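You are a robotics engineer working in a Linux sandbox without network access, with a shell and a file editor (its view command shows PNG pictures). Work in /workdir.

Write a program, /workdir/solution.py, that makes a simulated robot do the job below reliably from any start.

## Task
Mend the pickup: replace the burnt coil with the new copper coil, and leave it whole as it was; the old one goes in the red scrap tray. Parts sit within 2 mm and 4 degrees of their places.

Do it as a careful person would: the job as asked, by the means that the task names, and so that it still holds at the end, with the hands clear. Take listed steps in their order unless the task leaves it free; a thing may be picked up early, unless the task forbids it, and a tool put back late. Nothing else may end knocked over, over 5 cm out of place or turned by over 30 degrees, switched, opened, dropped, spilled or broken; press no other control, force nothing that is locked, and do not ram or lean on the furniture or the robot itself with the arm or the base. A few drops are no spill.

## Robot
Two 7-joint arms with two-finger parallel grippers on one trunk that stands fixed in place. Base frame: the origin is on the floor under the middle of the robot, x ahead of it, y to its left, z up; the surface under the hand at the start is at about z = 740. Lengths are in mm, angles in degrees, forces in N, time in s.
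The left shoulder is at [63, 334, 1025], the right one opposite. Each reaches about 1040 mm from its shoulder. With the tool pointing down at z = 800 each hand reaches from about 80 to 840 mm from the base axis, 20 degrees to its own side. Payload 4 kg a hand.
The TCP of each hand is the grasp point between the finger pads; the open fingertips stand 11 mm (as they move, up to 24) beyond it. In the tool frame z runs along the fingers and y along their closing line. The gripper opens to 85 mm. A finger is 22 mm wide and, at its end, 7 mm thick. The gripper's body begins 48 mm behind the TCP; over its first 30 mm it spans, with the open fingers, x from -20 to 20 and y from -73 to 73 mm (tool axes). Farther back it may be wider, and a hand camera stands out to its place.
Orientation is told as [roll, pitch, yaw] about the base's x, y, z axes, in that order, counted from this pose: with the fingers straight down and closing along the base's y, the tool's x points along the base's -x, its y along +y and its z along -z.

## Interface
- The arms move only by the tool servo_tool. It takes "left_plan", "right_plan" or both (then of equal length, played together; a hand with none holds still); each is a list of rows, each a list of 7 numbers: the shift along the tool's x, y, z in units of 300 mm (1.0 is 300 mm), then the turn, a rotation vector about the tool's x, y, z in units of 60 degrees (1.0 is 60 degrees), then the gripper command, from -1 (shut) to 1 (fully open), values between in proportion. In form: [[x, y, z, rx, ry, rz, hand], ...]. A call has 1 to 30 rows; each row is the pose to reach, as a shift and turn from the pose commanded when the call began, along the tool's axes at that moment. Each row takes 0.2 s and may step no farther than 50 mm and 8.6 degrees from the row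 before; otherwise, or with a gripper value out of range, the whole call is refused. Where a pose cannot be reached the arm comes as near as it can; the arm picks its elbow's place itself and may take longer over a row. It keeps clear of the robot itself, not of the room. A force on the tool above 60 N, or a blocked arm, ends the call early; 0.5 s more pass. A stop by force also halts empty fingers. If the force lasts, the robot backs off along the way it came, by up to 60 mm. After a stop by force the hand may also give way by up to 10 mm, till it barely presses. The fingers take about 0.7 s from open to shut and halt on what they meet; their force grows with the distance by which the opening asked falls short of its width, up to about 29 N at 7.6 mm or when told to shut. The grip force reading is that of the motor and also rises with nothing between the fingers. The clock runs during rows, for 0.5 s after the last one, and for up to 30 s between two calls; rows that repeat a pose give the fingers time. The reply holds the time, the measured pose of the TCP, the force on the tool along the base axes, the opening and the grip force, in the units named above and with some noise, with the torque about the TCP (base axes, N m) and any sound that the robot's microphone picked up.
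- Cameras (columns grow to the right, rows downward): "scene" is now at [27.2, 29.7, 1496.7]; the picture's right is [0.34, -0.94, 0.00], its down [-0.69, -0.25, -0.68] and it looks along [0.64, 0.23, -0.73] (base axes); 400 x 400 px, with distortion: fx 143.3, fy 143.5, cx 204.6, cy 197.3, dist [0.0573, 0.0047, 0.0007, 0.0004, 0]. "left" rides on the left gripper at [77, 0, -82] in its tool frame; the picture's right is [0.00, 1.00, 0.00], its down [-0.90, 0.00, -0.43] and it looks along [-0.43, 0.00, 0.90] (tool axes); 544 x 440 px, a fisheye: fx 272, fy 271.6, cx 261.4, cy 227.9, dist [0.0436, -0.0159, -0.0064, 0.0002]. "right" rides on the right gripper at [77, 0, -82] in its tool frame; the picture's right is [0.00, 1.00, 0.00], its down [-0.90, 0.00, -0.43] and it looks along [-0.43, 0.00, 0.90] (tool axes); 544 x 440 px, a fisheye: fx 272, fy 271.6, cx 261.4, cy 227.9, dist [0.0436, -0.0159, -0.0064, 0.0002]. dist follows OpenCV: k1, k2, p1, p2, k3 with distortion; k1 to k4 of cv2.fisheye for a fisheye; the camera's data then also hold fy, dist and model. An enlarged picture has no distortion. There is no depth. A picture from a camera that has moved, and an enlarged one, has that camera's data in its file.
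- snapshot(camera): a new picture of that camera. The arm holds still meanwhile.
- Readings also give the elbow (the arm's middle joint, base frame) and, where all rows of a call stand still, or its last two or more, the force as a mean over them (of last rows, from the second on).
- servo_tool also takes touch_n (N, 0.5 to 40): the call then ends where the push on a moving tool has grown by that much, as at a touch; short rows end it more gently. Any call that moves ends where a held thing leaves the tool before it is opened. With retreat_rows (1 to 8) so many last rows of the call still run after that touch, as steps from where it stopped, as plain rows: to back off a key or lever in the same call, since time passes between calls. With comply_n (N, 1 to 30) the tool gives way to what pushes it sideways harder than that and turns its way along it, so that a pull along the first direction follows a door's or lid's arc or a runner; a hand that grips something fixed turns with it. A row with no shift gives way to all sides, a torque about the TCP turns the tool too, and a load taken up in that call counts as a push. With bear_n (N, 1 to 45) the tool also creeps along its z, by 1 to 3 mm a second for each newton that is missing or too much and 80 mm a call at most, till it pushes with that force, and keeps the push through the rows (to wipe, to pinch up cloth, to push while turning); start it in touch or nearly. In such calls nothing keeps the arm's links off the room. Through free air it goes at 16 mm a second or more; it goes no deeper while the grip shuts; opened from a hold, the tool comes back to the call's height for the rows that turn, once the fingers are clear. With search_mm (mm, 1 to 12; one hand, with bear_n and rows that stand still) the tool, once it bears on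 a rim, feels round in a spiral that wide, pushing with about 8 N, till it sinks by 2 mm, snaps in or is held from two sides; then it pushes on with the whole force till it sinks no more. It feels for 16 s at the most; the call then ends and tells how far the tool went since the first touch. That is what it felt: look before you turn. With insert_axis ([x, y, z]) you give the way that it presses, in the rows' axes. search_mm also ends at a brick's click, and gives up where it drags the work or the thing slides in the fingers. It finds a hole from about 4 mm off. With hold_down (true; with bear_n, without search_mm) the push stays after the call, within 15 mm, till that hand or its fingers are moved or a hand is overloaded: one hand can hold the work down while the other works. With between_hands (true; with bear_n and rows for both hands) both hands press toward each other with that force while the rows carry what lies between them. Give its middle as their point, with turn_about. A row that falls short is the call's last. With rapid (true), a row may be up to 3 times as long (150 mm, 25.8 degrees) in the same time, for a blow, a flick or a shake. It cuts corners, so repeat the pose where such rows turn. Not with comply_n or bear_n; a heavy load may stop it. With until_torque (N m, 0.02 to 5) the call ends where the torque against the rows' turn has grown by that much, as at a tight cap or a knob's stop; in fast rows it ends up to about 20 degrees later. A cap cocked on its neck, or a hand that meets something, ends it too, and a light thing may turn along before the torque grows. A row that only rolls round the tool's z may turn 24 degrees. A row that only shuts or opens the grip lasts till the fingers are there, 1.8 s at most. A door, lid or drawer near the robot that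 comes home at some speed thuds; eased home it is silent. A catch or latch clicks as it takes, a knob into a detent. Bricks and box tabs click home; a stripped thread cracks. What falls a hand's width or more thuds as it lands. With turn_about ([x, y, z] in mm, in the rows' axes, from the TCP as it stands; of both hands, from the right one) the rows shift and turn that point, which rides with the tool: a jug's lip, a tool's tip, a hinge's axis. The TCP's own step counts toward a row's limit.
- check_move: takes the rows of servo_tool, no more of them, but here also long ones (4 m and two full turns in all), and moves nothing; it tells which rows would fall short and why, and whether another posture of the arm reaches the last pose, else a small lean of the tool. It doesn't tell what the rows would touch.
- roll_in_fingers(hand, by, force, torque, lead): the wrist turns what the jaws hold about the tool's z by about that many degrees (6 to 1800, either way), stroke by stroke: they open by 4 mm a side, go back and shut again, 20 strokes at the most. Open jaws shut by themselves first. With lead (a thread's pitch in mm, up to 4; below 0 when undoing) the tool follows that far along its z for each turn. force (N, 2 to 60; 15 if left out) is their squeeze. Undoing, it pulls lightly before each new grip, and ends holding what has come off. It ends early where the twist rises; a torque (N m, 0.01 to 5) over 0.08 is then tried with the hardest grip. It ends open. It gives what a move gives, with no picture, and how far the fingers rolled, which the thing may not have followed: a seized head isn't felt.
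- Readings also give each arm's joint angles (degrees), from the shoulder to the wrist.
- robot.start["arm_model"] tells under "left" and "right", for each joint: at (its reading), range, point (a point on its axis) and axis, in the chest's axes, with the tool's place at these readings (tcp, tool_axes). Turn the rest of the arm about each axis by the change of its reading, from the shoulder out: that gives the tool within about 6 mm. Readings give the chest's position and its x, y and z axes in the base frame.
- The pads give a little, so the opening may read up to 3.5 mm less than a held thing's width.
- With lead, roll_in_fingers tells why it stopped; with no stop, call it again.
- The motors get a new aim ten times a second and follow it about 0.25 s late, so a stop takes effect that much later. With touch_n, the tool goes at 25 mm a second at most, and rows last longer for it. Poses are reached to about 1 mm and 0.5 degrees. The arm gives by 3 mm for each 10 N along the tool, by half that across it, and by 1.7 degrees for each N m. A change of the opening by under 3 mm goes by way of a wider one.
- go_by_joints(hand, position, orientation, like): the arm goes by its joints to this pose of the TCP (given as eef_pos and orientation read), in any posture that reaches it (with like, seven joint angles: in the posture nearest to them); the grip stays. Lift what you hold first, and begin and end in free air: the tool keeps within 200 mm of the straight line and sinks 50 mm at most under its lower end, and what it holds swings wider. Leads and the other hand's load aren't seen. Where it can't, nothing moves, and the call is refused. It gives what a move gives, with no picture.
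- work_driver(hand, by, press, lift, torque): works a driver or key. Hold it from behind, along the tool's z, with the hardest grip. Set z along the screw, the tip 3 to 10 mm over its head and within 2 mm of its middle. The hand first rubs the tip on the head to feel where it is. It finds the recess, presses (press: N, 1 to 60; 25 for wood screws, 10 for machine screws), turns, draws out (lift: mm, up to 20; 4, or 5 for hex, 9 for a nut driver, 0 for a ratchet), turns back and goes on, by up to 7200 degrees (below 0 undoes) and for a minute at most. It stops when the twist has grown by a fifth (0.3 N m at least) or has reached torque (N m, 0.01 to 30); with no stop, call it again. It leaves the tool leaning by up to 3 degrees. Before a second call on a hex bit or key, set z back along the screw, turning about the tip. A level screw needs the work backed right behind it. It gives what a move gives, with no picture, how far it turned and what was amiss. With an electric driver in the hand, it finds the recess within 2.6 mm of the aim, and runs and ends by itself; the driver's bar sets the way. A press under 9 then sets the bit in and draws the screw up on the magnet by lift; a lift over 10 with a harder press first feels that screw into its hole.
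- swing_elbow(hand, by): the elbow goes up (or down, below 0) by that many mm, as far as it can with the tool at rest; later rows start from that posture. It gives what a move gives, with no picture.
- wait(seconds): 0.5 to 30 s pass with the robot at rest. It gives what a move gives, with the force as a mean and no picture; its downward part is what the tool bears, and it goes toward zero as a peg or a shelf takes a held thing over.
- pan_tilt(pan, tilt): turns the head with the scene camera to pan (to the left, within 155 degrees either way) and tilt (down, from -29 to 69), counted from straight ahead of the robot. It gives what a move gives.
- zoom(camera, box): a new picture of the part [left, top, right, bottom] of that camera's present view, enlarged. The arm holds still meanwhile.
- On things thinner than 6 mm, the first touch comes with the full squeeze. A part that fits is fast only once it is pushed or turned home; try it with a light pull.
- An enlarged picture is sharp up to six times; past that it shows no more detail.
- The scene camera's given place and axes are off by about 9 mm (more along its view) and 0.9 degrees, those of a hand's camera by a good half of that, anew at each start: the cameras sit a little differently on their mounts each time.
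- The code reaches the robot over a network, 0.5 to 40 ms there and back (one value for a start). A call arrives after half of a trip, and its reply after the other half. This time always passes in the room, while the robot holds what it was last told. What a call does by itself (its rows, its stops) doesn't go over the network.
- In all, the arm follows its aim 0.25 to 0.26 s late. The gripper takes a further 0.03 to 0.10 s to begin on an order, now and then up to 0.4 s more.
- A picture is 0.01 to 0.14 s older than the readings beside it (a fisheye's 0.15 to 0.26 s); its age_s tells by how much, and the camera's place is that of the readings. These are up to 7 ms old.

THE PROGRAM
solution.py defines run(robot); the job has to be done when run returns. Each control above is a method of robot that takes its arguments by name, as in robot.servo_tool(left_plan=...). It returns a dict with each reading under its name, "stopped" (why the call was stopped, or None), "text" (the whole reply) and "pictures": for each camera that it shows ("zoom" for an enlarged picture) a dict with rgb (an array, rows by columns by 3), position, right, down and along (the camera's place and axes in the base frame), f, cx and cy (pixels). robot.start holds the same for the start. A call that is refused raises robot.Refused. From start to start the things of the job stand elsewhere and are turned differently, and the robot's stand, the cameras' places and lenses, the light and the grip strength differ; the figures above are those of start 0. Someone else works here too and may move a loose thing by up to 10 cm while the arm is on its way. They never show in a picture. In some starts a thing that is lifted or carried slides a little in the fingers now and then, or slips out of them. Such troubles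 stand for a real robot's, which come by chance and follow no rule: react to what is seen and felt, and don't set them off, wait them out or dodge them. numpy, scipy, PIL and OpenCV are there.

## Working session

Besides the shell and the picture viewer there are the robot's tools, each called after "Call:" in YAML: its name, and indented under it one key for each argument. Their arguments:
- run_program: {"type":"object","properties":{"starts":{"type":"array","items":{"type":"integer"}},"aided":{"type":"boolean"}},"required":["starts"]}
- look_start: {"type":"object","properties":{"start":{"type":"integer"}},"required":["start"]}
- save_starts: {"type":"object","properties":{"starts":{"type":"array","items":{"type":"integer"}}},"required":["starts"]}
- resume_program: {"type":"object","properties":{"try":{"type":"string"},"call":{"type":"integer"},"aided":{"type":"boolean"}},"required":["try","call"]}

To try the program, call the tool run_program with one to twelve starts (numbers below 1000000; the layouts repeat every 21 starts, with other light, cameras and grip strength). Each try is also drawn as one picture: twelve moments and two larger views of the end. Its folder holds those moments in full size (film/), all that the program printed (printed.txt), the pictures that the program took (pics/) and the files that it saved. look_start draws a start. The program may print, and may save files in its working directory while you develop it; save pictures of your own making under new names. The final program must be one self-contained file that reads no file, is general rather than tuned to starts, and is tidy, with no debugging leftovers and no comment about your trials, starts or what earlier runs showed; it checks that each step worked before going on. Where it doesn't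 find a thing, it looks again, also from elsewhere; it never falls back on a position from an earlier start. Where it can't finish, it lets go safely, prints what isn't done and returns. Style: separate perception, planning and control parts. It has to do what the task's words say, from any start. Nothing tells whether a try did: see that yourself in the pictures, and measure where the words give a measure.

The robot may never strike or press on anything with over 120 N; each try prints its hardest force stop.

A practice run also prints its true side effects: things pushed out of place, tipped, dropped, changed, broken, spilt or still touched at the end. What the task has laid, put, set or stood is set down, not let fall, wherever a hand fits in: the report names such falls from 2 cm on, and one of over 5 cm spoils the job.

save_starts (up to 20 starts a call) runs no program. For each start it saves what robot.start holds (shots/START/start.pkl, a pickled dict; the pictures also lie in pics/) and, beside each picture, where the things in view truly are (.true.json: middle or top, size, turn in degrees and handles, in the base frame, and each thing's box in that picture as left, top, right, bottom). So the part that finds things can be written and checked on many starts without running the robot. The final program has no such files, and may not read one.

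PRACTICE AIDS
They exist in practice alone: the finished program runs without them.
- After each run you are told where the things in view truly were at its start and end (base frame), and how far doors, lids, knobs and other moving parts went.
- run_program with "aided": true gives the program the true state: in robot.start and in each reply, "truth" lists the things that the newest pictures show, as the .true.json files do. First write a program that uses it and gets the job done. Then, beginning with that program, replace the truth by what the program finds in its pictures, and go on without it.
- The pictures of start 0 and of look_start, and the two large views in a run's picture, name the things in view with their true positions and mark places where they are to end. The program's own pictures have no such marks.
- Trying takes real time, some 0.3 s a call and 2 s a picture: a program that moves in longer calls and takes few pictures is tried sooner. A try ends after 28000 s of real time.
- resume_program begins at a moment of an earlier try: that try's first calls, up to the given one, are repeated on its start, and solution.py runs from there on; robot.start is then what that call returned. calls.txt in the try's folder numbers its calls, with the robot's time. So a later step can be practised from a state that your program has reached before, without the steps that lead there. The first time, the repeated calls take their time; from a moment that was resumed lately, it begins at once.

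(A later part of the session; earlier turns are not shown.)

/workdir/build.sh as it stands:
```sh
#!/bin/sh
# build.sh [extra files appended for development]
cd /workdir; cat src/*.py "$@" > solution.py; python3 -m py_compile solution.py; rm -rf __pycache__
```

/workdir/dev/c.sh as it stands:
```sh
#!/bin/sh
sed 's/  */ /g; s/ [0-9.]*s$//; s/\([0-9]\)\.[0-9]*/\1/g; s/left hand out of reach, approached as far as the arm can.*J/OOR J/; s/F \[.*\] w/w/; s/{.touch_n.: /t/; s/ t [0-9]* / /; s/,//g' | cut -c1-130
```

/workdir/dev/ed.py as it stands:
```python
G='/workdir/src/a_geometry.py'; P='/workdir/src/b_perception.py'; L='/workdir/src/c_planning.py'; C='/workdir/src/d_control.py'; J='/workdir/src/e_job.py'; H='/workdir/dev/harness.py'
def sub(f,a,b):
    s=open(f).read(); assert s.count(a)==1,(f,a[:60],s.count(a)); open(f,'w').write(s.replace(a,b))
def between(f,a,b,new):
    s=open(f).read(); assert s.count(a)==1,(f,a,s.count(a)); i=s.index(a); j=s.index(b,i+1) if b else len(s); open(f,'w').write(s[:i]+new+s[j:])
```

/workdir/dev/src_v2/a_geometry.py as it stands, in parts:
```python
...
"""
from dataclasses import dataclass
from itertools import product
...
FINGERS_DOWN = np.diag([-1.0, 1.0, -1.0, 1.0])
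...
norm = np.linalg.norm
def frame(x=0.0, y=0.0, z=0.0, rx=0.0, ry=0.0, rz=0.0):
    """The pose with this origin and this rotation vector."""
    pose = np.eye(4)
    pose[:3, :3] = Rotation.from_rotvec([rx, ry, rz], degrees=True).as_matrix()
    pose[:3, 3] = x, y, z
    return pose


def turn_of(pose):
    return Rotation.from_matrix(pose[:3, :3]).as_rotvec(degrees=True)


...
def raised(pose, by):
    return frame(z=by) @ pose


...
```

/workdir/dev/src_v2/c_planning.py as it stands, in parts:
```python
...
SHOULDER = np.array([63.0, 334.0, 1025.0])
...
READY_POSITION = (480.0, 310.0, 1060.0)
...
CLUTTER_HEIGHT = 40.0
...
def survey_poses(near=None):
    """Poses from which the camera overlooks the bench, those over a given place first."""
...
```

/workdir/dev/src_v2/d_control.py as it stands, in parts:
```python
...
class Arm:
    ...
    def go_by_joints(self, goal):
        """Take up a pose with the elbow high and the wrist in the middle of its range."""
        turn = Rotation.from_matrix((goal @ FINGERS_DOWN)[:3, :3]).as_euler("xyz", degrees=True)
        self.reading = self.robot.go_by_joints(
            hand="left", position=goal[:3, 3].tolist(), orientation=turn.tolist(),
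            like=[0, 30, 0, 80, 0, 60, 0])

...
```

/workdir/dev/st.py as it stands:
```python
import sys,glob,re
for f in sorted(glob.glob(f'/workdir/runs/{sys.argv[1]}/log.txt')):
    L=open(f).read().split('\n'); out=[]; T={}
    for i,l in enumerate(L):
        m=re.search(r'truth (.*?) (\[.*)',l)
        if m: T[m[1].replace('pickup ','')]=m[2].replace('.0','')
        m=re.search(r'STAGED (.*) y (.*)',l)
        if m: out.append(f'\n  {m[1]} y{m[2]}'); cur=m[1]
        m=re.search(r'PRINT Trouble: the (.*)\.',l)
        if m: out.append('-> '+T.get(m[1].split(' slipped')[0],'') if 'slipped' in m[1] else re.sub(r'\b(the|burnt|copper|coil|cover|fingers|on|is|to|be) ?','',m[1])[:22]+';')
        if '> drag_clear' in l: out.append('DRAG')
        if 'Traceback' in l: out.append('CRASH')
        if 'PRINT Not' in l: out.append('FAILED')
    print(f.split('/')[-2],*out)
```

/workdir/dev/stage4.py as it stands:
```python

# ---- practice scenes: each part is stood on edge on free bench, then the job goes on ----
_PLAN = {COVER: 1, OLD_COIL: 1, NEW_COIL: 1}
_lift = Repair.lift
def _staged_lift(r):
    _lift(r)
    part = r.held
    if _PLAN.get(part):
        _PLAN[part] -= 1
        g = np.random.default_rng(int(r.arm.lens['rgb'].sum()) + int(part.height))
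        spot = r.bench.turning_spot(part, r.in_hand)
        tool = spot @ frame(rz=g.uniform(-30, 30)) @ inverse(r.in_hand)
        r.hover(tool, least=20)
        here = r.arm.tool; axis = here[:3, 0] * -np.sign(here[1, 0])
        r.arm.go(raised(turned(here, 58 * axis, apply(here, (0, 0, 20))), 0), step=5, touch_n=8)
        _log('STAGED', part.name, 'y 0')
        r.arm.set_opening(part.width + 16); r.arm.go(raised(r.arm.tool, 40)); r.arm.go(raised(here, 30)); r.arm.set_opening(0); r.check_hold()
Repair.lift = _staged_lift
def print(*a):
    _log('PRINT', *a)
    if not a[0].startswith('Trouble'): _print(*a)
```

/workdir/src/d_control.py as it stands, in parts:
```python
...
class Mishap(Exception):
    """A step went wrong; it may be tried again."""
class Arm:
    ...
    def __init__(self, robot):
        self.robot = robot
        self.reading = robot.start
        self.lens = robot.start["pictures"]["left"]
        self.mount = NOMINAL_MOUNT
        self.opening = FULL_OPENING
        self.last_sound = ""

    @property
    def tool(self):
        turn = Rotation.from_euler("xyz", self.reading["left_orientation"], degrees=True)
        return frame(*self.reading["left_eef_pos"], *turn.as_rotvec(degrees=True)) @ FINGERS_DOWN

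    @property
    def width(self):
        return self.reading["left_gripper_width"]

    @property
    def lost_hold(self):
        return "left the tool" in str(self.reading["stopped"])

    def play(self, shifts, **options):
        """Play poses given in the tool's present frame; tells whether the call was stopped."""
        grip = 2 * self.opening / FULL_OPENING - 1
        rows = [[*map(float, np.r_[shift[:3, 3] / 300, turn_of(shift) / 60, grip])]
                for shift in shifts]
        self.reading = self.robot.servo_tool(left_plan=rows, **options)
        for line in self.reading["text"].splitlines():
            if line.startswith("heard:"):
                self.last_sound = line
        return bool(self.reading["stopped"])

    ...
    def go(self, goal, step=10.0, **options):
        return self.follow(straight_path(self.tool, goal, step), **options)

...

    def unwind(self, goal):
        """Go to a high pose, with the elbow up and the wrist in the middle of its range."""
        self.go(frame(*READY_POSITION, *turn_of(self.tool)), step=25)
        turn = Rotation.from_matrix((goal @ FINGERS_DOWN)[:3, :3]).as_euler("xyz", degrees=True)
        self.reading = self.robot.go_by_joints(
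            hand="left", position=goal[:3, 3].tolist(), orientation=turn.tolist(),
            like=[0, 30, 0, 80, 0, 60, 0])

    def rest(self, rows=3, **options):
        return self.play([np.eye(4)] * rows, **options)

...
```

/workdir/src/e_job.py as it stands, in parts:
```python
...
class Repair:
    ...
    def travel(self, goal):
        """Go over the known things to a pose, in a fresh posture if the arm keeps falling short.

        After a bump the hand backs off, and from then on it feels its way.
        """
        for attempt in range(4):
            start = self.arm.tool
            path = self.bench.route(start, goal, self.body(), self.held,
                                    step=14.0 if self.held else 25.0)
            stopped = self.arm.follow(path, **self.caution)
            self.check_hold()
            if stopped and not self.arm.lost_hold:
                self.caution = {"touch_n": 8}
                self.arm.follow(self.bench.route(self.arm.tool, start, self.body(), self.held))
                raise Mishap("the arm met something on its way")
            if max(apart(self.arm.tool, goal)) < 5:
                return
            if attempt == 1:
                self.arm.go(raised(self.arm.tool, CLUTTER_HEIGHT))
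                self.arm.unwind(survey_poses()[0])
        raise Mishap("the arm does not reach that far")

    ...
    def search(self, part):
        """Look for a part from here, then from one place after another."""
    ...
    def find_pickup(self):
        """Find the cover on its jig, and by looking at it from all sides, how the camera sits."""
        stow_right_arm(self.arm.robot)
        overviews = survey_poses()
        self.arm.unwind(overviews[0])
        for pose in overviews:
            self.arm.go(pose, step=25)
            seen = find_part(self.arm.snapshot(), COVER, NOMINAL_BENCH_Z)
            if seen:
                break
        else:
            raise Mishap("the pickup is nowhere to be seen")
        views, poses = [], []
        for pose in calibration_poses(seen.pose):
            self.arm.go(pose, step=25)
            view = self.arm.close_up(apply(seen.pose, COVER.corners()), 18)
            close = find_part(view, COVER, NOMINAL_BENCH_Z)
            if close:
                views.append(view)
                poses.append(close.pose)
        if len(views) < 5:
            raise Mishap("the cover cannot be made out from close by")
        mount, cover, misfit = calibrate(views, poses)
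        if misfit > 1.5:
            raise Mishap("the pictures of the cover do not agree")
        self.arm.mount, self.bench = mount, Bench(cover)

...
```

```bash
cd /workdir && cat > /tmp/e.py <<'E'
exec(open('/workdir/dev/ed.py').read())
between(C,'    def unwind(self, goal):','    def rest(','''    def unwind(self, goals):
        """Go to one of some high poses, with the elbow up and the wrist in mid-range."""
        if self.reading["left_elbow"][2] < SHOULDER[2] + 200:
            self.reading = self.robot.swing_elbow(hand="left", by=200)
        self.go(frame(*READY_POSITION, *turn_of(self.tool)), step=25)
        for goal in goals:
            turn = Rotation.from_matrix((goal @ FINGERS_DOWN)[:3, :3]).as_euler("xyz", degrees=True)
            with suppress(self.robot.Refused):
                self.reading = self.robot.go_by_joints(
                    hand="left", position=goal[:3, 3].tolist(), orientation=turn.tolist(),
                    like=[0, 30, 0, 80, 0, 60, 0])
                return
        raise Mishap("the arm finds no way into a good posture")

''')
sub(C,'''    def play(self, shifts''','''    @property
    def contorted(self):
        """Whether the wrist has flipped over or the elbow has swung far aside."""
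        joints = self.reading["left_joint angles"]
        return joints[5] < 0 or abs(joints[2]) > 80

    def play(self, shifts''')
sub(G,'from dataclasses import dataclass','from contextlib import suppress\nfrom dataclasses import dataclass')
sub(J,'self.arm.unwind(overviews[0])','self.arm.unwind(overviews)')
sub(J,'''            if attempt == 1:
                self.arm.go(raised(self.arm.tool, CLUTTER_HEIGHT))
                self.arm.unwind(survey_poses()[0])
''','')
sub(J,'''        for attempt in range(4):
            start = self.arm.tool''','''        for attempt in range(3):
            if self.arm.contorted or attempt == 2:
                self.arm.go(raised(self.arm.tool, CLUTTER_HEIGHT))
                self.arm.unwind(survey_poses())
            start = self.arm.tool''')
sub(J,'in a fresh posture if the arm keeps falling short.','in a fresh posture if the arm is in a bad one.')
E
python3 /tmp/e.py; ./build.sh dev/harness.py dev/stage4.py
```

```text
(no output)
```

Call:
run_program:
  starts: [4,6]
  aided: true

```text
start 4: the program ran to its end; ended at 374 s after 191 calls; force stops 0; side effects: none; picture: runs/028_start4/film.png
truly, at the start (base frame, mm): copper coil middle [721.0, 306.0, 747.0], turned -141.0 degrees; pickup cover middle [655.0, 300.0, 780.0], turned -90.0 degrees; scrap top [563.0, 479.0, 744.0], turned 148.0 degrees; steel rule middle [470.0, 690.0, 940.0], turned 8.0 degrees; beaker of water middle [310.0, 720.0, 995.0], turned 0.0 degrees; masking tape middle [530.0, 780.0, 952.0], turned 0.0 degrees; open-ended spanner middle [165.0, 671.0, 941.0], turned 5.0 degrees; tremolo spring middle [428.0, 805.0, 944.0], turned 75.0 degrees; brass thumb nut middle [560.0, 18.0, 745.0], turned -90.0 degrees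; brass thumb nut middle [560.0, -25.0, 745.0], turned -90.0 degrees; brass thumb nut middle [560.0, 61.0, 745.0], turned -90.0 degrees; tremolo spring middle [410.0, 820.0, 944.0], turned 60.0 degrees; red scrap tray middle [563.0, 479.0, 751.0], turned 148.0 degrees; brass thumb nut middle [560.0, 104.0, 745.0], turned -90.0 degrees; glass cleaning dish middle [320.0, 830.0, 958.0], turned 0.0 degrees; spacer middle [625.0, 18.0, 745.0], turned -90.0 degrees
truly, at the end (base frame, mm): copper coil middle [655.0, 300.0, 777.0], turned -90.0 degrees; pickup cover middle [655.0, 300.0, 780.0], turned -90.0 degrees; burnt coil middle [563.0, 479.0, 751.0], turned 148.0 degrees; scrap top [563.0, 479.0, 744.0], turned 148.0 degrees; red scrap tray middle [563.0, 479.0, 751.0], turned 148.0 degrees; brass thumb nut middle [560.0, 104.0, 745.0], turned -90.0 degrees; brass thumb nut middle [560.0, 61.0, 745.0], turned -90.0 degrees; pickup leaflet middle [910.0, 421.0, 873.0], turned -93.0 degrees; brass thumb nut middle [560.0, 18.0, 745.0], turned -90.0 degrees; pedal shell middle [735.0, 36.0, 760.0], turned -93.0 degrees; brass thumb nut middle [560.0, -25.0, 745.0], turned -90.0 degrees; steel rule middle [470.0, 690.0, 940.0], turned 8.0 degrees; pedal base middle [590.0, -150.0, 768.0], turned -90.0 degrees
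The pickup is mended.

start 6: the program ran to its end; ended at 309 s after 159 calls; force stops 0; side effects: none; picture: runs/028_start6/film.png
truly, at the start (base frame, mm): copper coil middle [568.0, 335.0, 747.0], turned 20.0 degrees; pickup cover middle [655.0, 300.0, 780.0], turned -90.0 degrees; scrap top [715.0, 450.0, 744.0], turned -90.0 degrees; steel rule middle [470.0, 690.0, 940.0], turned 8.0 degrees; beaker of water middle [310.0, 720.0, 995.0], turned 0.0 degrees; masking tape middle [530.0, 780.0, 952.0], turned 0.0 degrees; tremolo spring middle [428.0, 805.0, 944.0], turned 75.0 degrees; tremolo spring middle [410.0, 820.0, 944.0], turned 60.0 degrees; glass cleaning dish middle [320.0, 830.0, 958.0], turned 0.0 degrees; spare potentiometer middle [512.0, 890.0, 955.0], turned 0.0 degrees; sanding block middle [430.0, 910.0, 955.0], turned 30.0 degrees; spare potentiometer middle [551.0, 922.0, 955.0], turned 70.0 degrees; brass thumb nut middle [560.0, 18.0, 745.0], turned -90.0 degrees; brass thumb nut middle [560.0, 61.0, 745.0], turned -90.0 degrees; brass thumb nut middle [560.0, -25.0, 745.0], turned -90.0 degrees; brass thumb nut middle [560.0, 104.0, 745.0], turned -90.0 degrees
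truly, at the end (base frame, mm): copper coil middle [655.0, 300.0, 777.0], turned -90.0 degrees; pickup cover middle [655.0, 300.0, 780.0], turned -90.0 degrees; burnt coil middle [715.0, 449.0, 751.0], turned -90.0 degrees; scrap top [715.0, 450.0, 744.0], turned -90.0 degrees; red scrap tray middle [715.0, 450.0, 751.0], turned -90.0 degrees; spacer middle [625.0, 104.0, 745.0], turned -90.0 degrees; brass thumb nut middle [560.0, 104.0, 745.0], turned -90.0 degrees; spacer middle [625.0, 61.0, 745.0], turned -90.0 degrees; brass thumb nut middle [560.0, 61.0, 745.0], turned -90.0 degrees; pickup leaflet middle [906.0, 368.0, 873.0], turned -82.0 degrees; brass thumb nut middle [560.0, 18.0, 745.0], turned -90.0 degrees; pedal shell middle [735.0, 36.0, 760.0], turned -93.0 degrees; brass thumb nut middle [560.0, -25.0, 745.0], turned -90.0 degrees; steel rule middle [470.0, 690.0, 940.0], turned 8.0 degrees; pedal base middle [590.0, -150.0, 768.0], turned -90.0 degrees
The pickup is mended.
```

```bash
cd /workdir; python3 dev/st.py '028*' | cut -c1-250; grep -h "go_by\|swing\|REFUSED\|leant" runs/028*/log.txt | dev/c.sh; grep -h -A14 "> drag_clear" runs/028*/log.txt | grep -E "truth" | dev/c.sh; ./build.sh dev/harness.py; awk 'length>100{print FILENAME": "FNR}' src/*.py
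```

```text
028_start4 
  cover y0 -> [511, 269, 749] 114 0 
  burnt coil y0 -> [419, 254, 747] 111 0 -> [381, 302, 747] 91 0 
  copper coil y0 -> [412, 254, 747] -53 0
028_start6 
  cover y0 -> [442, 258, 749] 90 0 
  burnt coil y0 -> [353, 281, 747] 118 0 
  copper coil y0 -> [541, 261, 747] 117 0
 #1 go_by 0 {'hand': 'right'} [417 468 1103] [0 0 0] w 85 J 18 11 49 87 -9 86 -149
 #3 go_by 0 {'hand': 'left'} [600 300 980] [0 14 -179] w 85 J -1 25 -7 89 6 52 -8
 #74 go_by 0 {'hand': 'left'} [599 299 979] [0 15 -179] w 0 J -2 25 -8 90 6 51 -8
 #137 go_by 0 {'hand': 'left'} [600 299 980] [0 14 180] w 0 J -4 25 -10 89 7 51 -9
 #1 go_by 0 {'hand': 'right'} [441 605 1040] [0 0 0] w 85 J -18 24 27 80 -11 79 -134
 #3 go_by 0 {'hand': 'left'} [599 300 979] [0 14 -179] w 85 J -3 25 -10 89 7 51 -9
 #110 go_by 0 {'hand': 'left'} [599 299 979] [0 15 -180] w 0 J -1 25 -7 90 5 51 -8
src/c_planning.py: 45
```

Call:
run_program:
  starts: [106,107,108,113,115,116,117,118,119,120,122,124]
  aided: true

```text
start 106: the program ran to its end; ended at 180 s after 102 calls; force stops 0; side effects: none; picture: runs/029_start106/film.png
truly, at the start (base frame, mm): copper coil middle [732.0, 530.0, 747.0], turned 17.0 degrees; pickup cover middle [655.0, 300.0, 780.0], turned -90.0 degrees; scrap top [752.0, 290.0, 744.0], turned 79.0 degrees; steel rule middle [470.0, 690.0, 940.0], turned 8.0 degrees; beaker of water middle [310.0, 720.0, 995.0], turned 0.0 degrees; masking tape middle [530.0, 780.0, 952.0], turned 0.0 degrees; tremolo spring middle [428.0, 805.0, 944.0], turned 75.0 degrees; tremolo spring middle [410.0, 820.0, 944.0], turned 60.0 degrees; glass cleaning dish middle [320.0, 830.0, 958.0], turned 0.0 degrees; spare potentiometer middle [512.0,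 890.0, 955.0], turned 0.0 degrees; sanding block middle [430.0, 910.0, 955.0], turned 30.0 degrees; spare potentiometer middle [551.0, 922.0, 955.0], turned 70.0 degrees; brass thumb nut middle [560.0, 61.0, 745.0], turned -90.0 degrees; brass thumb nut middle [560.0, 18.0, 745.0], turned -90.0 degrees; brass thumb nut middle [560.0, 104.0, 745.0], turned -90.0 degrees; brass thumb nut middle [560.0, -25.0, 745.0], turned -90.0 degrees
truly, at the end (base frame, mm): copper coil middle [655.0, 300.0, 777.0], turned -90.0 degrees; pickup cover middle [655.0, 300.0, 780.0], turned -90.0 degrees; burnt coil middle [753.0, 290.0, 751.0], turned 78.0 degrees; scrap top [752.0, 290.0, 744.0], turned 79.0 degrees; red scrap tray middle [752.0, 290.0, 751.0], turned 79.0 degrees; brass thumb nut middle [560.0, 104.0, 745.0], turned -90.0 degrees; brass thumb nut middle [560.0, 61.0, 745.0], turned -90.0 degrees; pickup leaflet middle [932.0, 357.0, 873.0], turned -91.0 degrees; brass thumb nut middle [560.0, 18.0, 745.0], turned -90.0 degrees; pedal shell middle [735.0, 36.0, 760.0], turned -93.0 degrees; brass thumb nut middle [560.0, -25.0, 745.0], turned -90.0 degrees; pedal base middle [590.0, -150.0, 768.0], turned -90.0 degrees; steel rule middle [470.0, 690.0, 940.0], turned 8.0 degrees
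The pickup is mended.

start 107: the program ran to its end; ended at 174 s after 96 calls; force stops 0; side effects: none; picture: runs/029_start107/film.png
truly, at the start (base frame, mm): copper coil middle [767.0, 144.0, 747.0], turned -165.0 degrees; pickup cover middle [705.0, 250.0, 780.0], turned -90.0 degrees; scrap top [765.0, 400.0, 744.0], turned -90.0 degrees; steel rule middle [520.0, 640.0, 940.0], turned 8.0 degrees; beaker of water middle [360.0, 670.0, 995.0], turned 0.0 degrees; masking tape middle [580.0, 730.0, 952.0], turned 0.0 degrees; brass thumb nut middle [610.0, 11.0, 745.0], turned -90.0 degrees; brass thumb nut middle [610.0, 54.0, 745.0], turned -90.0 degrees; brass thumb nut middle [610.0, -32.0, 745.0], turned -90.0 degrees; brass thumb nut middle [610.0, -75.0, 745.0], turned -90.0 degrees; open-ended spanner middle [215.0, 621.0, 941.0], turned 5.0 degrees; tremolo spring middle [478.0, 755.0, 944.0], turned 75.0 degrees; tremolo spring middle [460.0, 770.0, 944.0], turned 60.0 degrees; spacer middle [675.0, 11.0, 745.0], turned -90.0 degrees; spacer middle [675.0, 54.0, 745.0], turned -90.0 degrees; spacer middle [675.0, -32.0, 745.0], turned -90.0 degrees
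truly, at the end (base frame, mm): copper coil middle [705.0, 250.0, 777.0], turned -90.0 degrees; pickup cover middle [705.0, 250.0, 780.0], turned -90.0 degrees; burnt coil middle [765.0, 399.0, 751.0], turned 89.0 degrees; scrap top [765.0, 400.0, 744.0], turned -90.0 degrees; red scrap tray middle [765.0, 400.0, 751.0], turned -90.0 degrees; brass thumb nut middle [610.0, 54.0, 745.0], turned -90.0 degrees; steel rule middle [520.0, 640.0, 940.0], turned 8.0 degrees; brass thumb nut middle [610.0, 11.0, 745.0], turned -90.0 degrees; pickup leaflet middle [965.0, 280.0, 873.0], turned -89.0 degrees; brass thumb nut middle [610.0, -32.0, 745.0], turned -90.0 degrees; pedal base middle [640.0, -200.0, 768.0], turned -90.0 degrees; pedal shell middle [785.0, -14.0, 760.0], turned -93.0 degrees; masking tape middle [580.0, 730.0, 952.0], turned 0.0 degrees; beaker of water middle [360.0, 670.0, 995.0], turned 0.0 degrees; brass thumb nut middle [610.0, -75.0, 745.0], turned -90.0 degrees
The pickup is mended.

start 108: the program ran to its end; ended at 176 s after 97 calls; force stops 0; side effects: none; picture: runs/029_start108/film.png
truly, at the start (base frame, mm): copper coil middle [778.0, 337.0, 747.0], turned 49.0 degrees; pickup cover middle [705.0, 250.0, 780.0], turned -90.0 degrees; scrap top [632.0, 207.0, 744.0], turned -74.0 degrees; steel rule middle [520.0, 640.0, 940.0], turned 8.0 degrees; beaker of water middle [360.0, 670.0, 995.0], turned 0.0 degrees; masking tape middle [580.0, 730.0, 952.0], turned 0.0 degrees; tremolo spring middle [478.0, 755.0, 944.0], turned 75.0 degrees; tremolo spring middle [460.0, 770.0, 944.0], turned 60.0 degrees; open-ended spanner middle [215.0, 621.0, 941.0], turned 5.0 degrees; glass cleaning dish middle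 [370.0, 780.0, 958.0], turned 0.0 degrees; brass thumb nut middle [610.0, -32.0, 745.0], turned -90.0 degrees; brass thumb nut middle [610.0, 11.0, 745.0], turned -90.0 degrees; brass thumb nut middle [610.0, -75.0, 745.0], turned -90.0 degrees; brass thumb nut middle [610.0, 54.0, 745.0], turned -90.0 degrees; spare potentiometer middle [562.0, 840.0, 955.0], turned 0.0 degrees; spacer middle [675.0, -32.0, 745.0], turned -90.0 degrees
truly, at the end (base frame, mm): copper coil middle [705.0, 250.0, 777.0], turned -90.0 degrees; pickup cover middle [705.0, 250.0, 780.0], turned -90.0 degrees; burnt coil middle [632.0, 208.0, 751.0], turned -74.0 degrees; scrap top [632.0, 207.0, 744.0], turned -74.0 degrees; red scrap tray middle [632.0, 207.0, 751.0], turned -74.0 degrees; brass thumb nut middle [610.0, 54.0, 745.0], turned -90.0 degrees; spacer middle [675.0, 54.0, 745.0], turned -90.0 degrees; steel rule middle [520.0, 640.0, 940.0], turned 8.0 degrees; brass thumb nut middle [610.0, 11.0, 745.0], turned -90.0 degrees; pickup leaflet middle [967.0, 328.0, 873.0], turned -91.0 degrees; brass thumb nut middle [610.0, -32.0, 745.0], turned -90.0 degrees; pedal base middle [640.0, -200.0, 768.0], turned -90.0 degrees; pedal shell middle [785.0, -14.0, 760.0], turned -93.0 degrees; masking tape middle [580.0, 730.0, 952.0], turned 0.0 degrees; beaker of water middle [360.0, 670.0, 995.0], turned 0.0 degrees; brass thumb nut middle [610.0, -75.0, 745.0], turned -90.0 degrees
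The pickup is mended.

start 113: the program ran to its end; ended at 174 s after 94 calls; force stops 0; side effects: none; picture: runs/029_start113/film.png
truly, at the start (base frame, mm): copper coil middle [695.0, 190.0, 747.0], turned -126.0 degrees; pickup cover middle [755.0, 250.0, 780.0], turned -90.0 degrees; scrap top [815.0, 400.0, 744.0], turned -90.0 degrees; beaker of water middle [410.0, 670.0, 995.0], turned 0.0 degrees; open-ended spanner middle [265.0, 621.0, 941.0], turned 5.0 degrees; steel rule middle [570.0, 640.0, 940.0], turned 8.0 degrees; brass thumb nut middle [660.0, -75.0, 745.0], turned -90.0 degrees; brass thumb nut middle [660.0, -32.0, 745.0], turned -90.0 degrees; brass thumb nut middle [660.0, 11.0, 745.0], turned -90.0 degrees; brass thumb nut middle [660.0, 54.0, 745.0], turned -90.0 degrees; pedal base middle [690.0, -200.0, 768.0], turned -90.0 degrees; spacer middle [725.0, -75.0, 745.0], turned -90.0 degrees; spacer middle [725.0, -32.0, 745.0], turned -90.0 degrees; tremolo spring middle [528.0, 755.0, 944.0], turned 75.0 degrees
truly, at the end (base frame, mm): copper coil middle [755.0, 250.0, 777.0], turned -90.0 degrees; pickup cover middle [755.0, 250.0, 780.0], turned -90.0 degrees; burnt coil middle [814.0, 399.0, 751.0], turned 90.0 degrees; scrap top [815.0, 400.0, 744.0], turned -90.0 degrees; red scrap tray middle [815.0, 400.0, 751.0], turned -90.0 degrees; steel rule middle [570.0, 640.0, 940.0], turned 8.0 degrees; brass thumb nut middle [660.0, 54.0, 745.0], turned -90.0 degrees; brass thumb nut middle [660.0, 11.0, 745.0], turned -90.0 degrees; brass thumb nut middle [660.0, -32.0, 745.0], turned -90.0 degrees; beaker of water middle [410.0, 670.0, 995.0], turned 0.0 degrees; masking tape middle [630.0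, 730.0, 952.0], turned 0.0 degrees; pickup leaflet middle [1003.0, 413.0, 873.0], turned -90.0 degrees; brass thumb nut middle [660.0, -75.0, 745.0], turned -90.0 degrees; pedal shell middle [835.0, -14.0, 760.0], turned -93.0 degrees
The pickup is mended.

start 115: the program ran to its end; ended at 178 s after 100 calls; force stops 0; side effects: none; picture: runs/029_start115/film.png
truly, at the start (base frame, mm): copper coil middle [579.0, 312.0, 747.0], turned 174.0 degrees; pickup cover middle [655.0, 300.0, 780.0], turned -90.0 degrees; scrap top [726.0, 349.0, 744.0], turned -92.0 degrees; steel rule middle [470.0, 690.0, 940.0], turned 8.0 degrees; beaker of water middle [310.0, 720.0, 995.0], turned 0.0 degrees; masking tape middle [530.0, 780.0, 952.0], turned 0.0 degrees; tremolo spring middle [428.0, 805.0, 944.0], turned 75.0 degrees; tremolo spring middle [410.0, 820.0, 944.0], turned 60.0 degrees; glass cleaning dish middle [320.0, 830.0, 958.0], turned 0.0 degrees; spare potentiometer middle [512.0, 890.0, 955.0], turned 0.0 degrees; brass thumb nut middle [560.0, 18.0, 745.0], turned -90.0 degrees; brass thumb nut middle [560.0, 61.0, 745.0], turned -90.0 degrees; brass thumb nut middle [560.0, -25.0, 745.0], turned -90.0 degrees; brass thumb nut middle [560.0, 104.0, 745.0], turned -90.0 degrees; sanding block middle [430.0, 910.0, 955.0], turned 30.0 degrees; open-ended spanner middle [165.0, 671.0, 941.0], turned 5.0 degrees
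truly, at the end (base frame, mm): copper coil middle [655.0, 300.0, 777.0], turned -90.0 degrees; pickup cover middle [655.0, 300.0, 780.0], turned -90.0 degrees; burnt coil middle [726.0, 347.0, 751.0], turned 88.0 degrees; scrap top [726.0, 349.0, 744.0], turned -92.0 degrees; red scrap tray middle [726.0, 349.0, 751.0], turned -92.0 degrees; brass thumb nut middle [560.0, 104.0, 745.0], turned -90.0 degrees; brass thumb nut middle [560.0, 61.0, 745.0], turned -90.0 degrees; pickup leaflet middle [906.0, 411.0, 873.0], turned -90.0 degrees; brass thumb nut middle [560.0, 18.0, 745.0], turned -90.0 degrees; pedal shell middle [735.0, 36.0, 760.0], turned -93.0 degrees; brass thumb nut middle [560.0, -25.0, 745.0], turned -90.0 degrees; pedal base middle [590.0, -150.0, 768.0], turned -90.0 degrees; steel rule middle [470.0, 690.0, 940.0], turned 8.0 degrees
The pickup is mended.

start 116: the program ran to its end; ended at 173 s after 97 calls; force stops 0; side effects: none; picture: runs/029_start116/film.png
truly, at the start (base frame, mm): copper coil middle [677.0, 249.0, 747.0], turned -33.0 degrees; pickup cover middle [755.0, 250.0, 780.0], turned -90.0 degrees; scrap top [672.0, 439.0, 744.0], turned -24.0 degrees; beaker of water middle [410.0, 670.0, 995.0], turned 0.0 degrees; steel rule middle [570.0, 640.0, 940.0], turned 8.0 degrees; open-ended spanner middle [265.0, 621.0, 941.0], turned 5.0 degrees; tremolo spring middle [528.0, 755.0, 944.0], turned 75.0 degrees; tremolo spring middle [510.0, 770.0, 944.0], turned 60.0 degrees; glass cleaning dish middle [420.0, 780.0, 958.0], turned 0.0 degrees; masking tape middle [630.0, 730.0, 952.0], turned 0.0 degrees; red scrap tray middle [672.0, 439.0, 751.0], turned -24.0 degrees; brass thumb nut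 middle [660.0, 11.0, 745.0], turned -90.0 degrees; brass thumb nut middle [660.0, -32.0, 745.0], turned -90.0 degrees; brass thumb nut middle [660.0, 54.0, 745.0], turned -90.0 degrees; brass thumb nut middle [660.0, -75.0, 745.0], turned -90.0 degrees; dusting brush middle [220.0, 770.0, 948.0], turned 90.0 degrees
truly, at the end (base frame, mm): copper coil middle [755.0, 250.0, 777.0], turned -90.0 degrees; pickup cover middle [755.0, 250.0, 780.0], turned -90.0 degrees; burnt coil middle [671.0, 440.0, 751.0], turned -24.0 degrees; scrap top [672.0, 439.0, 744.0], turned -24.0 degrees; red scrap tray middle [672.0, 439.0, 751.0], turned -24.0 degrees; steel rule middle [570.0, 640.0, 940.0], turned 8.0 degrees; brass thumb nut middle [660.0, 54.0, 745.0], turned -90.0 degrees; pickup leaflet middle [935.0, 349.0, 873.0], turned -92.0 degrees; brass thumb nut middle [660.0, 11.0, 745.0], turned -90.0 degrees; brass thumb nut middle [660.0, -32.0, 745.0], turned -90.0 degrees; beaker of water middle [410.0, 670.0, 995.0], turned 0.0 degrees; masking tape middle [630.0, 730.0, 952.0], turned 0.0 degrees; brass thumb nut middle [660.0, -75.0, 745.0], turned -90.0 degrees; pedal base middle [690.0, -200.0, 768.0], turned -90.0 degrees
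The pickup is mended.

start 117: the program ran to its end; ended at 175 s after 98 calls; force stops 0; side effects: none; picture: runs/029_start117/film.png
truly, at the start (base frame, mm): copper coil middle [661.0, 126.0, 747.0], turned -175.0 degrees; pickup cover middle [705.0, 250.0, 780.0], turned -90.0 degrees; scrap top [748.0, 358.0, 744.0], turned 149.0 degrees; steel rule middle [520.0, 640.0, 940.0], turned 8.0 degrees; beaker of water middle [360.0, 670.0, 995.0], turned 0.0 degrees; masking tape middle [580.0, 730.0, 952.0], turned 0.0 degrees; red scrap tray middle [748.0, 358.0, 751.0], turned 149.0 degrees; brass thumb nut middle [610.0, -32.0, 745.0], turned -90.0 degrees; tremolo spring middle [478.0, 755.0, 944.0], turned 75.0 degrees; brass thumb nut middle [610.0, -75.0, 745.0], turned -90.0 degrees; brass thumb nut middle [610.0, 11.0, 745.0], turned -90.0 degrees; brass thumb nut middle [610.0, 54.0, 745.0], turned -90.0 degrees; tremolo spring middle [460.0, 770.0, 944.0], turned 60.0 degrees; glass cleaning dish middle [370.0, 780.0, 958.0], turned 0.0 degrees; spacer middle [675.0, -32.0, 745.0], turned -90.0 degrees; spacer middle [675.0, -75.0, 745.0], turned -90.0 degrees
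truly, at the end (base frame, mm): copper coil middle [705.0, 250.0, 777.0], turned -90.0 degrees; pickup cover middle [705.0, 250.0, 780.0], turned -90.0 degrees; burnt coil middle [747.0, 359.0, 751.0], turned -31.0 degrees; scrap top [748.0, 358.0, 744.0], turned 149.0 degrees; red scrap tray middle [748.0, 358.0, 751.0], turned 149.0 degrees; brass thumb nut middle [610.0, 54.0, 745.0], turned -90.0 degrees; steel rule middle [520.0, 640.0, 940.0], turned 8.0 degrees; brass thumb nut middle [610.0, 11.0, 745.0], turned -90.0 degrees; pickup leaflet middle [977.0, 322.0, 873.0], turned -87.0 degrees; brass thumb nut middle [610.0, -32.0, 745.0], turned -90.0 degrees; pedal base middle [640.0, -200.0, 768.0], turned -90.0 degrees; pedal shell middle [785.0, -14.0, 760.0], turned -93.0 degrees; masking tape middle [580.0, 730.0, 952.0], turned 0.0 degrees; beaker of water middle [360.0, 670.0, 995.0], turned 0.0 degrees; brass thumb nut middle [610.0, -75.0, 745.0], turned -90.0 degrees
The pickup is mended.

start 118: the program ran to its end; ended at 172 s after 98 calls; force stops 0; side effects: none; picture: runs/029_start118/film.png
truly, at the start (base frame, mm): copper coil middle [494.0, 388.0, 747.0], turned -14.0 degrees; pickup cover middle [705.0, 250.0, 780.0], turned -90.0 degrees; scrap top [782.0, 319.0, 744.0], turned -85.0 degrees; beaker of water middle [360.0, 670.0, 995.0], turned 0.0 degrees; steel rule middle [520.0, 640.0, 940.0], turned 8.0 degrees; open-ended spanner middle [215.0, 621.0, 941.0], turned 5.0 degrees; tremolo spring middle [478.0, 755.0, 944.0], turned 75.0 degrees; masking tape middle [580.0, 730.0, 952.0], turned 0.0 degrees; tremolo spring middle [460.0, 770.0, 944.0], turned 60.0 degrees; glass cleaning dish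 middle [370.0, 780.0, 958.0], turned 0.0 degrees; sanding block middle [480.0, 860.0, 955.0], turned 30.0 degrees; brass thumb nut middle [610.0, -32.0, 745.0], turned -90.0 degrees; spare potentiometer middle [562.0, 840.0, 955.0], turned 0.0 degrees; brass thumb nut middle [610.0, 11.0, 745.0], turned -90.0 degrees; brass thumb nut middle [610.0, -75.0, 745.0], turned -90.0 degrees; brass thumb nut middle [610.0, 54.0, 745.0], turned -90.0 degrees
truly, at the end (base frame, mm): copper coil middle [705.0, 250.0, 777.0], turned -90.0 degrees; pickup cover middle [705.0, 250.0, 780.0], turned -90.0 degrees; burnt coil middle [782.0, 320.0, 751.0], turned -84.0 degrees; scrap top [782.0, 319.0, 744.0], turned -85.0 degrees; red scrap tray middle [782.0, 319.0, 751.0], turned -85.0 degrees; brass thumb nut middle [610.0, 54.0, 745.0], turned -90.0 degrees; steel rule middle [520.0, 640.0, 940.0], turned 8.0 degrees; brass thumb nut middle [610.0, 11.0, 745.0], turned -90.0 degrees; pickup leaflet middle [958.0, 307.0, 873.0], turned -92.0 degrees; brass thumb nut middle [610.0, -32.0, 745.0], turned -90.0 degrees; pedal shell middle [785.0, -14.0, 760.0], turned -93.0 degrees; masking tape middle [580.0, 730.0, 952.0], turned 0.0 degrees; pedal base middle [640.0, -200.0, 768.0], turned -90.0 degrees; brass thumb nut middle [610.0, -75.0, 745.0], turned -90.0 degrees; beaker of water middle [360.0, 670.0, 995.0], turned 0.0 degrees
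The pickup is mended.

start 119: the program ran to its end; ended at 162 s after 92 calls; force stops 0; side effects: none; picture: runs/029_start119/film.png
truly, at the start (base frame, mm): copper coil middle [682.0, 473.0, 747.0], turned -73.0 degrees; pickup cover middle [655.0, 300.0, 780.0], turned -90.0 degrees; scrap top [746.0, 335.0, 744.0], turned -70.0 degrees; steel rule middle [470.0, 690.0, 940.0], turned 8.0 degrees; masking tape middle [530.0, 780.0, 952.0], turned 0.0 degrees; beaker of water middle [310.0, 720.0, 995.0], turned 0.0 degrees; glass cleaning dish middle [320.0, 830.0, 958.0], turned 0.0 degrees; brass thumb nut middle [560.0, 18.0, 745.0], turned -90.0 degrees; brass thumb nut middle [560.0, 61.0, 745.0], turned -90.0 degrees; red scrap tray middle [746.0, 335.0, 751.0], turned -70.0 degrees; brass thumb nut middle [560.0, -25.0, 745.0], turned -90.0 degrees; brass thumb nut middle [560.0, 104.0, 745.0], turned -90.0 degrees; open-ended spanner middle [165.0, 671.0, 941.0], turned 5.0 degrees; sanding block middle [430.0, 910.0, 955.0], turned 30.0 degrees; spacer middle [625.0, 18.0, 745.0], turned -90.0 degrees; spacer middle [625.0, 61.0, 745.0], turned -90.0 degrees
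truly, at the end (base frame, mm): copper coil middle [655.0, 300.0, 777.0], turned -90.0 degrees; pickup cover middle [655.0, 300.0, 780.0], turned -90.0 degrees; burnt coil middle [746.0, 337.0, 751.0], turned -70.0 degrees; scrap top [746.0, 335.0, 744.0], turned -70.0 degrees; red scrap tray middle [746.0, 335.0, 751.0], turned -70.0 degrees; brass thumb nut middle [560.0, 104.0, 745.0], turned -90.0 degrees; brass thumb nut middle [560.0, 61.0, 745.0], turned -90.0 degrees; pickup leaflet middle [921.0, 365.0, 873.0], turned -90.0 degrees; brass thumb nut middle [560.0, 18.0, 745.0], turned -90.0 degrees; pedal shell middle [735.0, 36.0, 760.0], turned -93.0 degrees; brass thumb nut middle [560.0, -25.0, 745.0], turned -90.0 degrees; steel rule middle [470.0, 690.0, 940.0], turned 8.0 degrees; pedal base middle [590.0, -150.0, 768.0], turned -90.0 degrees
The pickup is mended.

start 120: the program ran to its end; ended at 177 s after 98 calls; force stops 0; side effects: none; picture: runs/029_start120/film.png
truly, at the start (base frame, mm): copper coil middle [597.0, 361.0, 747.0], turned -98.0 degrees; pickup cover middle [655.0, 300.0, 780.0], turned -90.0 degrees; scrap top [715.0, 450.0, 744.0], turned -90.0 degrees; steel rule middle [470.0, 690.0, 940.0], turned 8.0 degrees; masking tape middle [530.0, 780.0, 952.0], turned 0.0 degrees; beaker of water middle [310.0, 720.0, 995.0], turned 0.0 degrees; tremolo spring middle [428.0, 805.0, 944.0], turned 75.0 degrees; tremolo spring middle [410.0, 820.0, 944.0], turned 60.0 degrees; spare potentiometer middle [512.0, 890.0, 955.0], turned 0.0 degrees; open-ended spanner middle [165.0, 671.0, 941.0], turned 5.0 degrees; spare potentiometer middle [551.0, 922.0, 955.0], turned 70.0 degrees; red scrap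 tray middle [715.0, 450.0, 751.0], turned -90.0 degrees; brass thumb nut middle [560.0, 18.0, 745.0], turned -90.0 degrees; brass thumb nut middle [560.0, 61.0, 745.0], turned -90.0 degrees; brass thumb nut middle [560.0, -25.0, 745.0], turned -90.0 degrees; brass thumb nut middle [560.0, 104.0, 745.0], turned -90.0 degrees
truly, at the end (base frame, mm): copper coil middle [655.0, 300.0, 777.0], turned -90.0 degrees; pickup cover middle [655.0, 300.0, 780.0], turned -90.0 degrees; burnt coil middle [715.0, 451.0, 751.0], turned 90.0 degrees; scrap top [715.0, 450.0, 744.0], turned -90.0 degrees; red scrap tray middle [715.0, 450.0, 751.0], turned -90.0 degrees; brass thumb nut middle [560.0, 104.0, 745.0], turned -90.0 degrees; brass thumb nut middle [560.0, 61.0, 745.0], turned -90.0 degrees; pedal shell middle [735.0, 36.0, 760.0], turned -93.0 degrees; brass thumb nut middle [560.0, 18.0, 745.0], turned -90.0 degrees; pickup leaflet middle [916.0, 471.0, 873.0], turned -87.0 degrees; brass thumb nut middle [560.0, -25.0, 745.0], turned -90.0 degrees; steel rule middle [470.0, 690.0, 940.0], turned 8.0 degrees; pedal base middle [590.0, -150.0, 768.0], turned -90.0 degrees
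The pickup is mended.

start 122: the program ran to its end; ended at 179 s after 99 calls; force stops 0; side effects: none; picture: runs/029_start122/film.png
truly, at the start (base frame, mm): copper coil middle [568.0, 208.0, 747.0], turned 118.0 degrees; pickup cover middle [705.0, 250.0, 780.0], turned -90.0 degrees; scrap top [681.0, 468.0, 744.0], turned 2.0 degrees; steel rule middle [520.0, 640.0, 940.0], turned 8.0 degrees; beaker of water middle [360.0, 670.0, 995.0], turned 0.0 degrees; masking tape middle [580.0, 730.0, 952.0], turned 0.0 degrees; open-ended spanner middle [215.0, 621.0, 941.0], turned 5.0 degrees; tremolo spring middle [478.0, 755.0, 944.0], turned 75.0 degrees; tremolo spring middle [460.0, 770.0, 944.0], turned 60.0 degrees; red scrap tray middle [681.0, 468.0, 751.0], turned 2.0 degrees; brass thumb nut middle [610.0, 11.0, 745.0], turned -90.0 degrees; brass thumb nut middle [610.0, 54.0, 745.0], turned -90.0 degrees; brass thumb nut middle [610.0, -32.0, 745.0], turned -90.0 degrees; glass cleaning dish middle [370.0, 780.0, 958.0], turned 0.0 degrees; brass thumb nut middle [610.0, -75.0, 745.0], turned -90.0 degrees; spacer middle [675.0, 11.0, 745.0], turned -90.0 degrees
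truly, at the end (base frame, mm): copper coil middle [705.0, 250.0, 777.0], turned -90.0 degrees; pickup cover middle [705.0, 250.0, 780.0], turned -90.0 degrees; burnt coil middle [680.0, 468.0, 751.0], turned 2.0 degrees; scrap top [681.0, 468.0, 744.0], turned 2.0 degrees; red scrap tray middle [681.0, 468.0, 751.0], turned 2.0 degrees; brass thumb nut middle [610.0, 54.0, 745.0], turned -90.0 degrees; steel rule middle [520.0, 640.0, 940.0], turned 8.0 degrees; pickup leaflet middle [934.0, 350.0, 873.0], turned -88.0 degrees; brass thumb nut middle [610.0, 11.0, 745.0], turned -90.0 degrees; brass thumb nut middle [610.0, -32.0, 745.0], turned -90.0 degrees; pedal base middle [640.0, -200.0, 768.0], turned -90.0 degrees; pedal shell middle [785.0, -14.0, 760.0], turned -93.0 degrees; masking tape middle [580.0, 730.0, 952.0], turned 0.0 degrees; brass thumb nut middle [610.0, -75.0, 745.0], turned -90.0 degrees
The pickup is mended.

start 124: the program ran to its end; ended at 179 s after 99 calls; force stops 0; side effects: none; picture: runs/029_start124/film.png
truly, at the start (base frame, mm): copper coil middle [783.0, 190.0, 747.0], turned 123.0 degrees; pickup cover middle [705.0, 250.0, 780.0], turned -90.0 degrees; scrap top [765.0, 400.0, 744.0], turned -90.0 degrees; steel rule middle [520.0, 640.0, 940.0], turned 8.0 degrees; beaker of water middle [360.0, 670.0, 995.0], turned 0.0 degrees; brass thumb nut middle [610.0, 11.0, 745.0], turned -90.0 degrees; brass thumb nut middle [610.0, 54.0, 745.0], turned -90.0 degrees; brass thumb nut middle [610.0, -32.0, 745.0], turned -90.0 degrees; masking tape middle [580.0, 730.0, 952.0], turned 0.0 degrees; brass thumb nut middle [610.0, -75.0, 745.0], turned -90.0 degrees; red scrap tray middle [765.0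, 400.0, 751.0], turned -90.0 degrees; tremolo spring middle [478.0, 755.0, 944.0], turned 75.0 degrees; spacer middle [675.0, 11.0, 745.0], turned -90.0 degrees; spacer middle [675.0, 54.0, 745.0], turned -90.0 degrees; spacer middle [675.0, -32.0, 745.0], turned -90.0 degrees; spacer middle [675.0, -75.0, 745.0], turned -90.0 degrees
truly, at the end (base frame, mm): copper coil middle [705.0, 250.0, 777.0], turned -90.0 degrees; pickup cover middle [705.0, 250.0, 780.0], turned -90.0 degrees; burnt coil middle [764.0, 400.0, 751.0], turned 90.0 degrees; scrap top [765.0, 400.0, 744.0], turned -90.0 degrees; red scrap tray middle [765.0, 400.0, 751.0], turned -90.0 degrees; brass thumb nut middle [610.0, 54.0, 745.0], turned -90.0 degrees; steel rule middle [520.0, 640.0, 940.0], turned 8.0 degrees; brass thumb nut middle [610.0, 11.0, 745.0], turned -90.0 degrees; pickup leaflet middle [946.0, 360.0, 873.0], turned -92.0 degrees; brass thumb nut middle [610.0, -32.0, 745.0], turned -90.0 degrees; pedal base middle [640.0, -200.0, 768.0], turned -90.0 degrees; pedal shell middle [785.0, -14.0, 760.0], turned -93.0 degrees; masking tape middle [580.0, 730.0, 952.0], turned 0.0 degrees; beaker of water middle [360.0, 670.0, 995.0], turned 0.0 degrees; brass thumb nut middle [610.0, -75.0, 745.0], turned -90.0 degrees
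The pickup is mended.
```

```bash
cd /workdir && rm -rf dev/src_v2; cp -r src dev/src_v2; python3 - <<'E'
import glob,re,numpy as np
for f in sorted(glob.glob('/workdir/runs/029*/log.txt')):
    L=open(f).read().split('\n'); J=[]; F=[]; seen=False
    for l in L:
        if "'left'" in l: seen=True
        m=re.search(r'F (\[.*?\]).* J (.*)$',l)
        if m and seen: J.append([float(x) for x in m[2].split()]); F.append(np.linalg.norm(eval(m[1])))
    J=np.array(J); print(f.split('/')[-2],'j3',J[:,2].min(),J[:,2].max(),'j6',J[:,5].min(),J[:,5].max(),'j7',J[:,6].min(),J[:,6].max(),'F %.0f'%max(F),'MISH',sum('MISHAP' in l for l in L),'unw',sum("'left'" in l for l in L))
E
awk 'length>100{print FILENAME": "FNR": "$0}' src/*.py; python3 -m pyflakes --version 2>&1 | head -1; python3 - <<'E'
import re,glob,collections
s=''.join(open(f).read() for f in sorted(glob.glob('/workdir/src/*.py')))
names=set(re.findall(r'def (\w+)',s))|set(re.findall(r'\b([A-Z][A-Z_]{2,})\b',s))|set(re.findall(r'import (\w+)',s))
print([n for n in names if len(re.findall(r'\b%s\b'%n,s))<2])
E
```

```text
029_start106 j3 -30.0 20.0 j6 16.0 78.0 j7 -86.0 74.0 F 3 MISH 0 unw 1
029_start107 j3 -36.0 20.0 j6 21.0 84.0 j7 -94.0 73.0 F 11 MISH 0 unw 1
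029_start108 j3 -29.0 21.0 j6 22.0 85.0 j7 -91.0 74.0 F 12 MISH 0 unw 1
029_start113 j3 -39.0 13.0 j6 28.0 85.0 j7 -97.0 78.0 F 5 MISH 0 unw 1
029_start115 j3 -29.0 18.0 j6 15.0 70.0 j7 -85.0 82.0 F 12 MISH 0 unw 1
029_start116 j3 -28.0 17.0 j6 28.0 83.0 j7 -99.0 79.0 F 2 MISH 0 unw 1
029_start117 j3 -32.0 20.0 j6 21.0 76.0 j7 -93.0 74.0 F 3 MISH 0 unw 1
029_start118 j3 -30.0 20.0 j6 21.0 86.0 j7 -92.0 79.0 F 4 MISH 0 unw 1
029_start119 j3 -29.0 19.0 j6 14.0 76.0 j7 -86.0 73.0 F 3 MISH 0 unw 1
029_start120 j3 -32.0 19.0 j6 16.0 70.0 j7 -86.0 73.0 F 2 MISH 0 unw 1
029_start122 j3 -29.0 20.0 j6 21.0 72.0 j7 -92.0 73.0 F 9 MISH 0 unw 1
029_start124 j3 -32.0 20.0 j6 20.0 83.0 j7 -94.0 74.0 F 2 MISH 0 unw 1
src/c_planning.py: 45:     """The tool with its fingertips at a point, its camera to the left and its wrist leaned right."""
python3.13: No module named pyflakes
['RETR_EXTERNAL', 'INTER_CUBIC', 'run', 'MORPH_OPEN', 'numpy', 'BORDER_REPLICATE', 'TCP', 'CHAIN_APPROX_NONE']
```

```bash
cd /workdir && cat > /tmp/e.py <<'E'
exec(open('/workdir/dev/ed.py').read())
sub(L,'The tool with its fingertips at a point, its camera to the left and its wrist leaned right.','The tool with its fingertips at a point, camera to the left and wrist leaned right.')
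E
python3 /tmp/e.py; ./build.sh; wc -l solution.py; awk 'length>100' solution.py; grep -nE "open\(|pickle|truth|print\(|trial run|start [0-9]|harness|_log|TODO" solution.py; tail -22 solution.py; cp solution.py dev/solution_v2.py; rm -rf dev/src_v2; cp -r src dev/src_v2; md5sum solution.py
```

```text
1440 solution.py
1423:                print(f"Trouble: {trouble}.")
1440:    print(f"Not done: {', '.join(undone)}." if undone else "The pickup is mended.")
                    self.recover()
                step()
                return True
            except (Mishap, self.arm.robot.Refused) as trouble:
                print(f"Trouble: {trouble}.")
        return False


def run(robot):
    repair = Repair(robot)
    steps = [(repair.find_pickup, "finding the pickup"),
             (repair.survey, "finding the scrap tray and the copper coil"),
             (repair.remove_cover, "taking the cover off"),
             (repair.scrap_old_coil, "laying the burnt coil in the scrap tray"),
             (repair.fit_new_coil, "fitting the copper coil"),
             (repair.fit_cover, "snapping the cover back on")]
    while steps and repair.persist(steps[0][0]):
        del steps[0]
    undone = [words for _, words in steps]
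    if not repair.persist(repair.withdraw):
        undone.append("taking the hand clear")
    print(f"Not done: {', '.join(undone)}." if undone else "The pickup is mended.")
30b41f66d56fe4150e302d8004364784  solution.py
```

Call:
run_program:
  starts: [20]

```text
start 20: the program ran to its end; ended at 194 s after 110 calls; force stops 0; side effects: none; picture: runs/030_start20/film.png
truly, at the start (base frame, mm): copper coil middle [503.0, 400.0, 747.0], turned 165.0 degrees; pickup cover middle [655.0, 300.0, 780.0], turned -90.0 degrees; scrap top [715.0, 450.0, 744.0], turned -90.0 degrees; steel rule middle [470.0, 690.0, 940.0], turned 8.0 degrees; beaker of water middle [310.0, 720.0, 995.0], turned 0.0 degrees; masking tape middle [530.0, 780.0, 952.0], turned 0.0 degrees; tremolo spring middle [428.0, 805.0, 944.0], turned 75.0 degrees; open-ended spanner middle [165.0, 671.0, 941.0], turned 5.0 degrees; tremolo spring middle [410.0, 820.0, 944.0], turned 60.0 degrees; glass cleaning dish middle [320.0, 830.0, 958.0], turned 0.0 degrees; brass thumb nut middle [560.0, 18.0, 745.0], turned -90.0 degrees; brass thumb nut middle [560.0, -25.0, 745.0], turned -90.0 degrees; brass thumb nut middle [560.0, 61.0, 745.0], turned -90.0 degrees; brass thumb nut middle [560.0, 104.0, 745.0], turned -90.0 degrees; spacer middle [625.0, 18.0, 745.0], turned -90.0 degrees; spacer middle [625.0, -25.0, 745.0], turned -90.0 degrees
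truly, at the end (base frame, mm): copper coil middle [655.0, 300.0, 777.0], turned -90.0 degrees; pickup cover middle [655.0, 300.0, 780.0], turned -90.0 degrees; burnt coil middle [714.0, 449.0, 751.0], turned 89.0 degrees; scrap top [715.0, 450.0, 744.0], turned -90.0 degrees; red scrap tray middle [715.0, 450.0, 751.0], turned -90.0 degrees; spacer middle [625.0, 104.0, 745.0], turned -90.0 degrees; brass thumb nut middle [560.0, 104.0, 745.0], turned -90.0 degrees; spacer middle [625.0, 61.0, 745.0], turned -90.0 degrees; brass thumb nut middle [560.0, 61.0, 745.0], turned -90.0 degrees; pickup leaflet middle [923.0, 316.0, 873.0], turned -93.0 degrees; spacer middle [625.0, 18.0, 745.0], turned -90.0 degrees; pedal shell middle [735.0, 36.0, 760.0], turned -93.0 degrees; brass thumb nut middle [560.0, 18.0, 745.0], turned -90.0 degrees; spacer middle [625.0, -25.0, 745.0], turned -90.0 degrees; brass thumb nut middle [560.0, -25.0, 745.0], turned -90.0 degrees; pedal base middle [590.0, -150.0, 768.0], turned -90.0 degrees
Trouble: the copper coil slipped from the fingers.
The pickup is mended.
```

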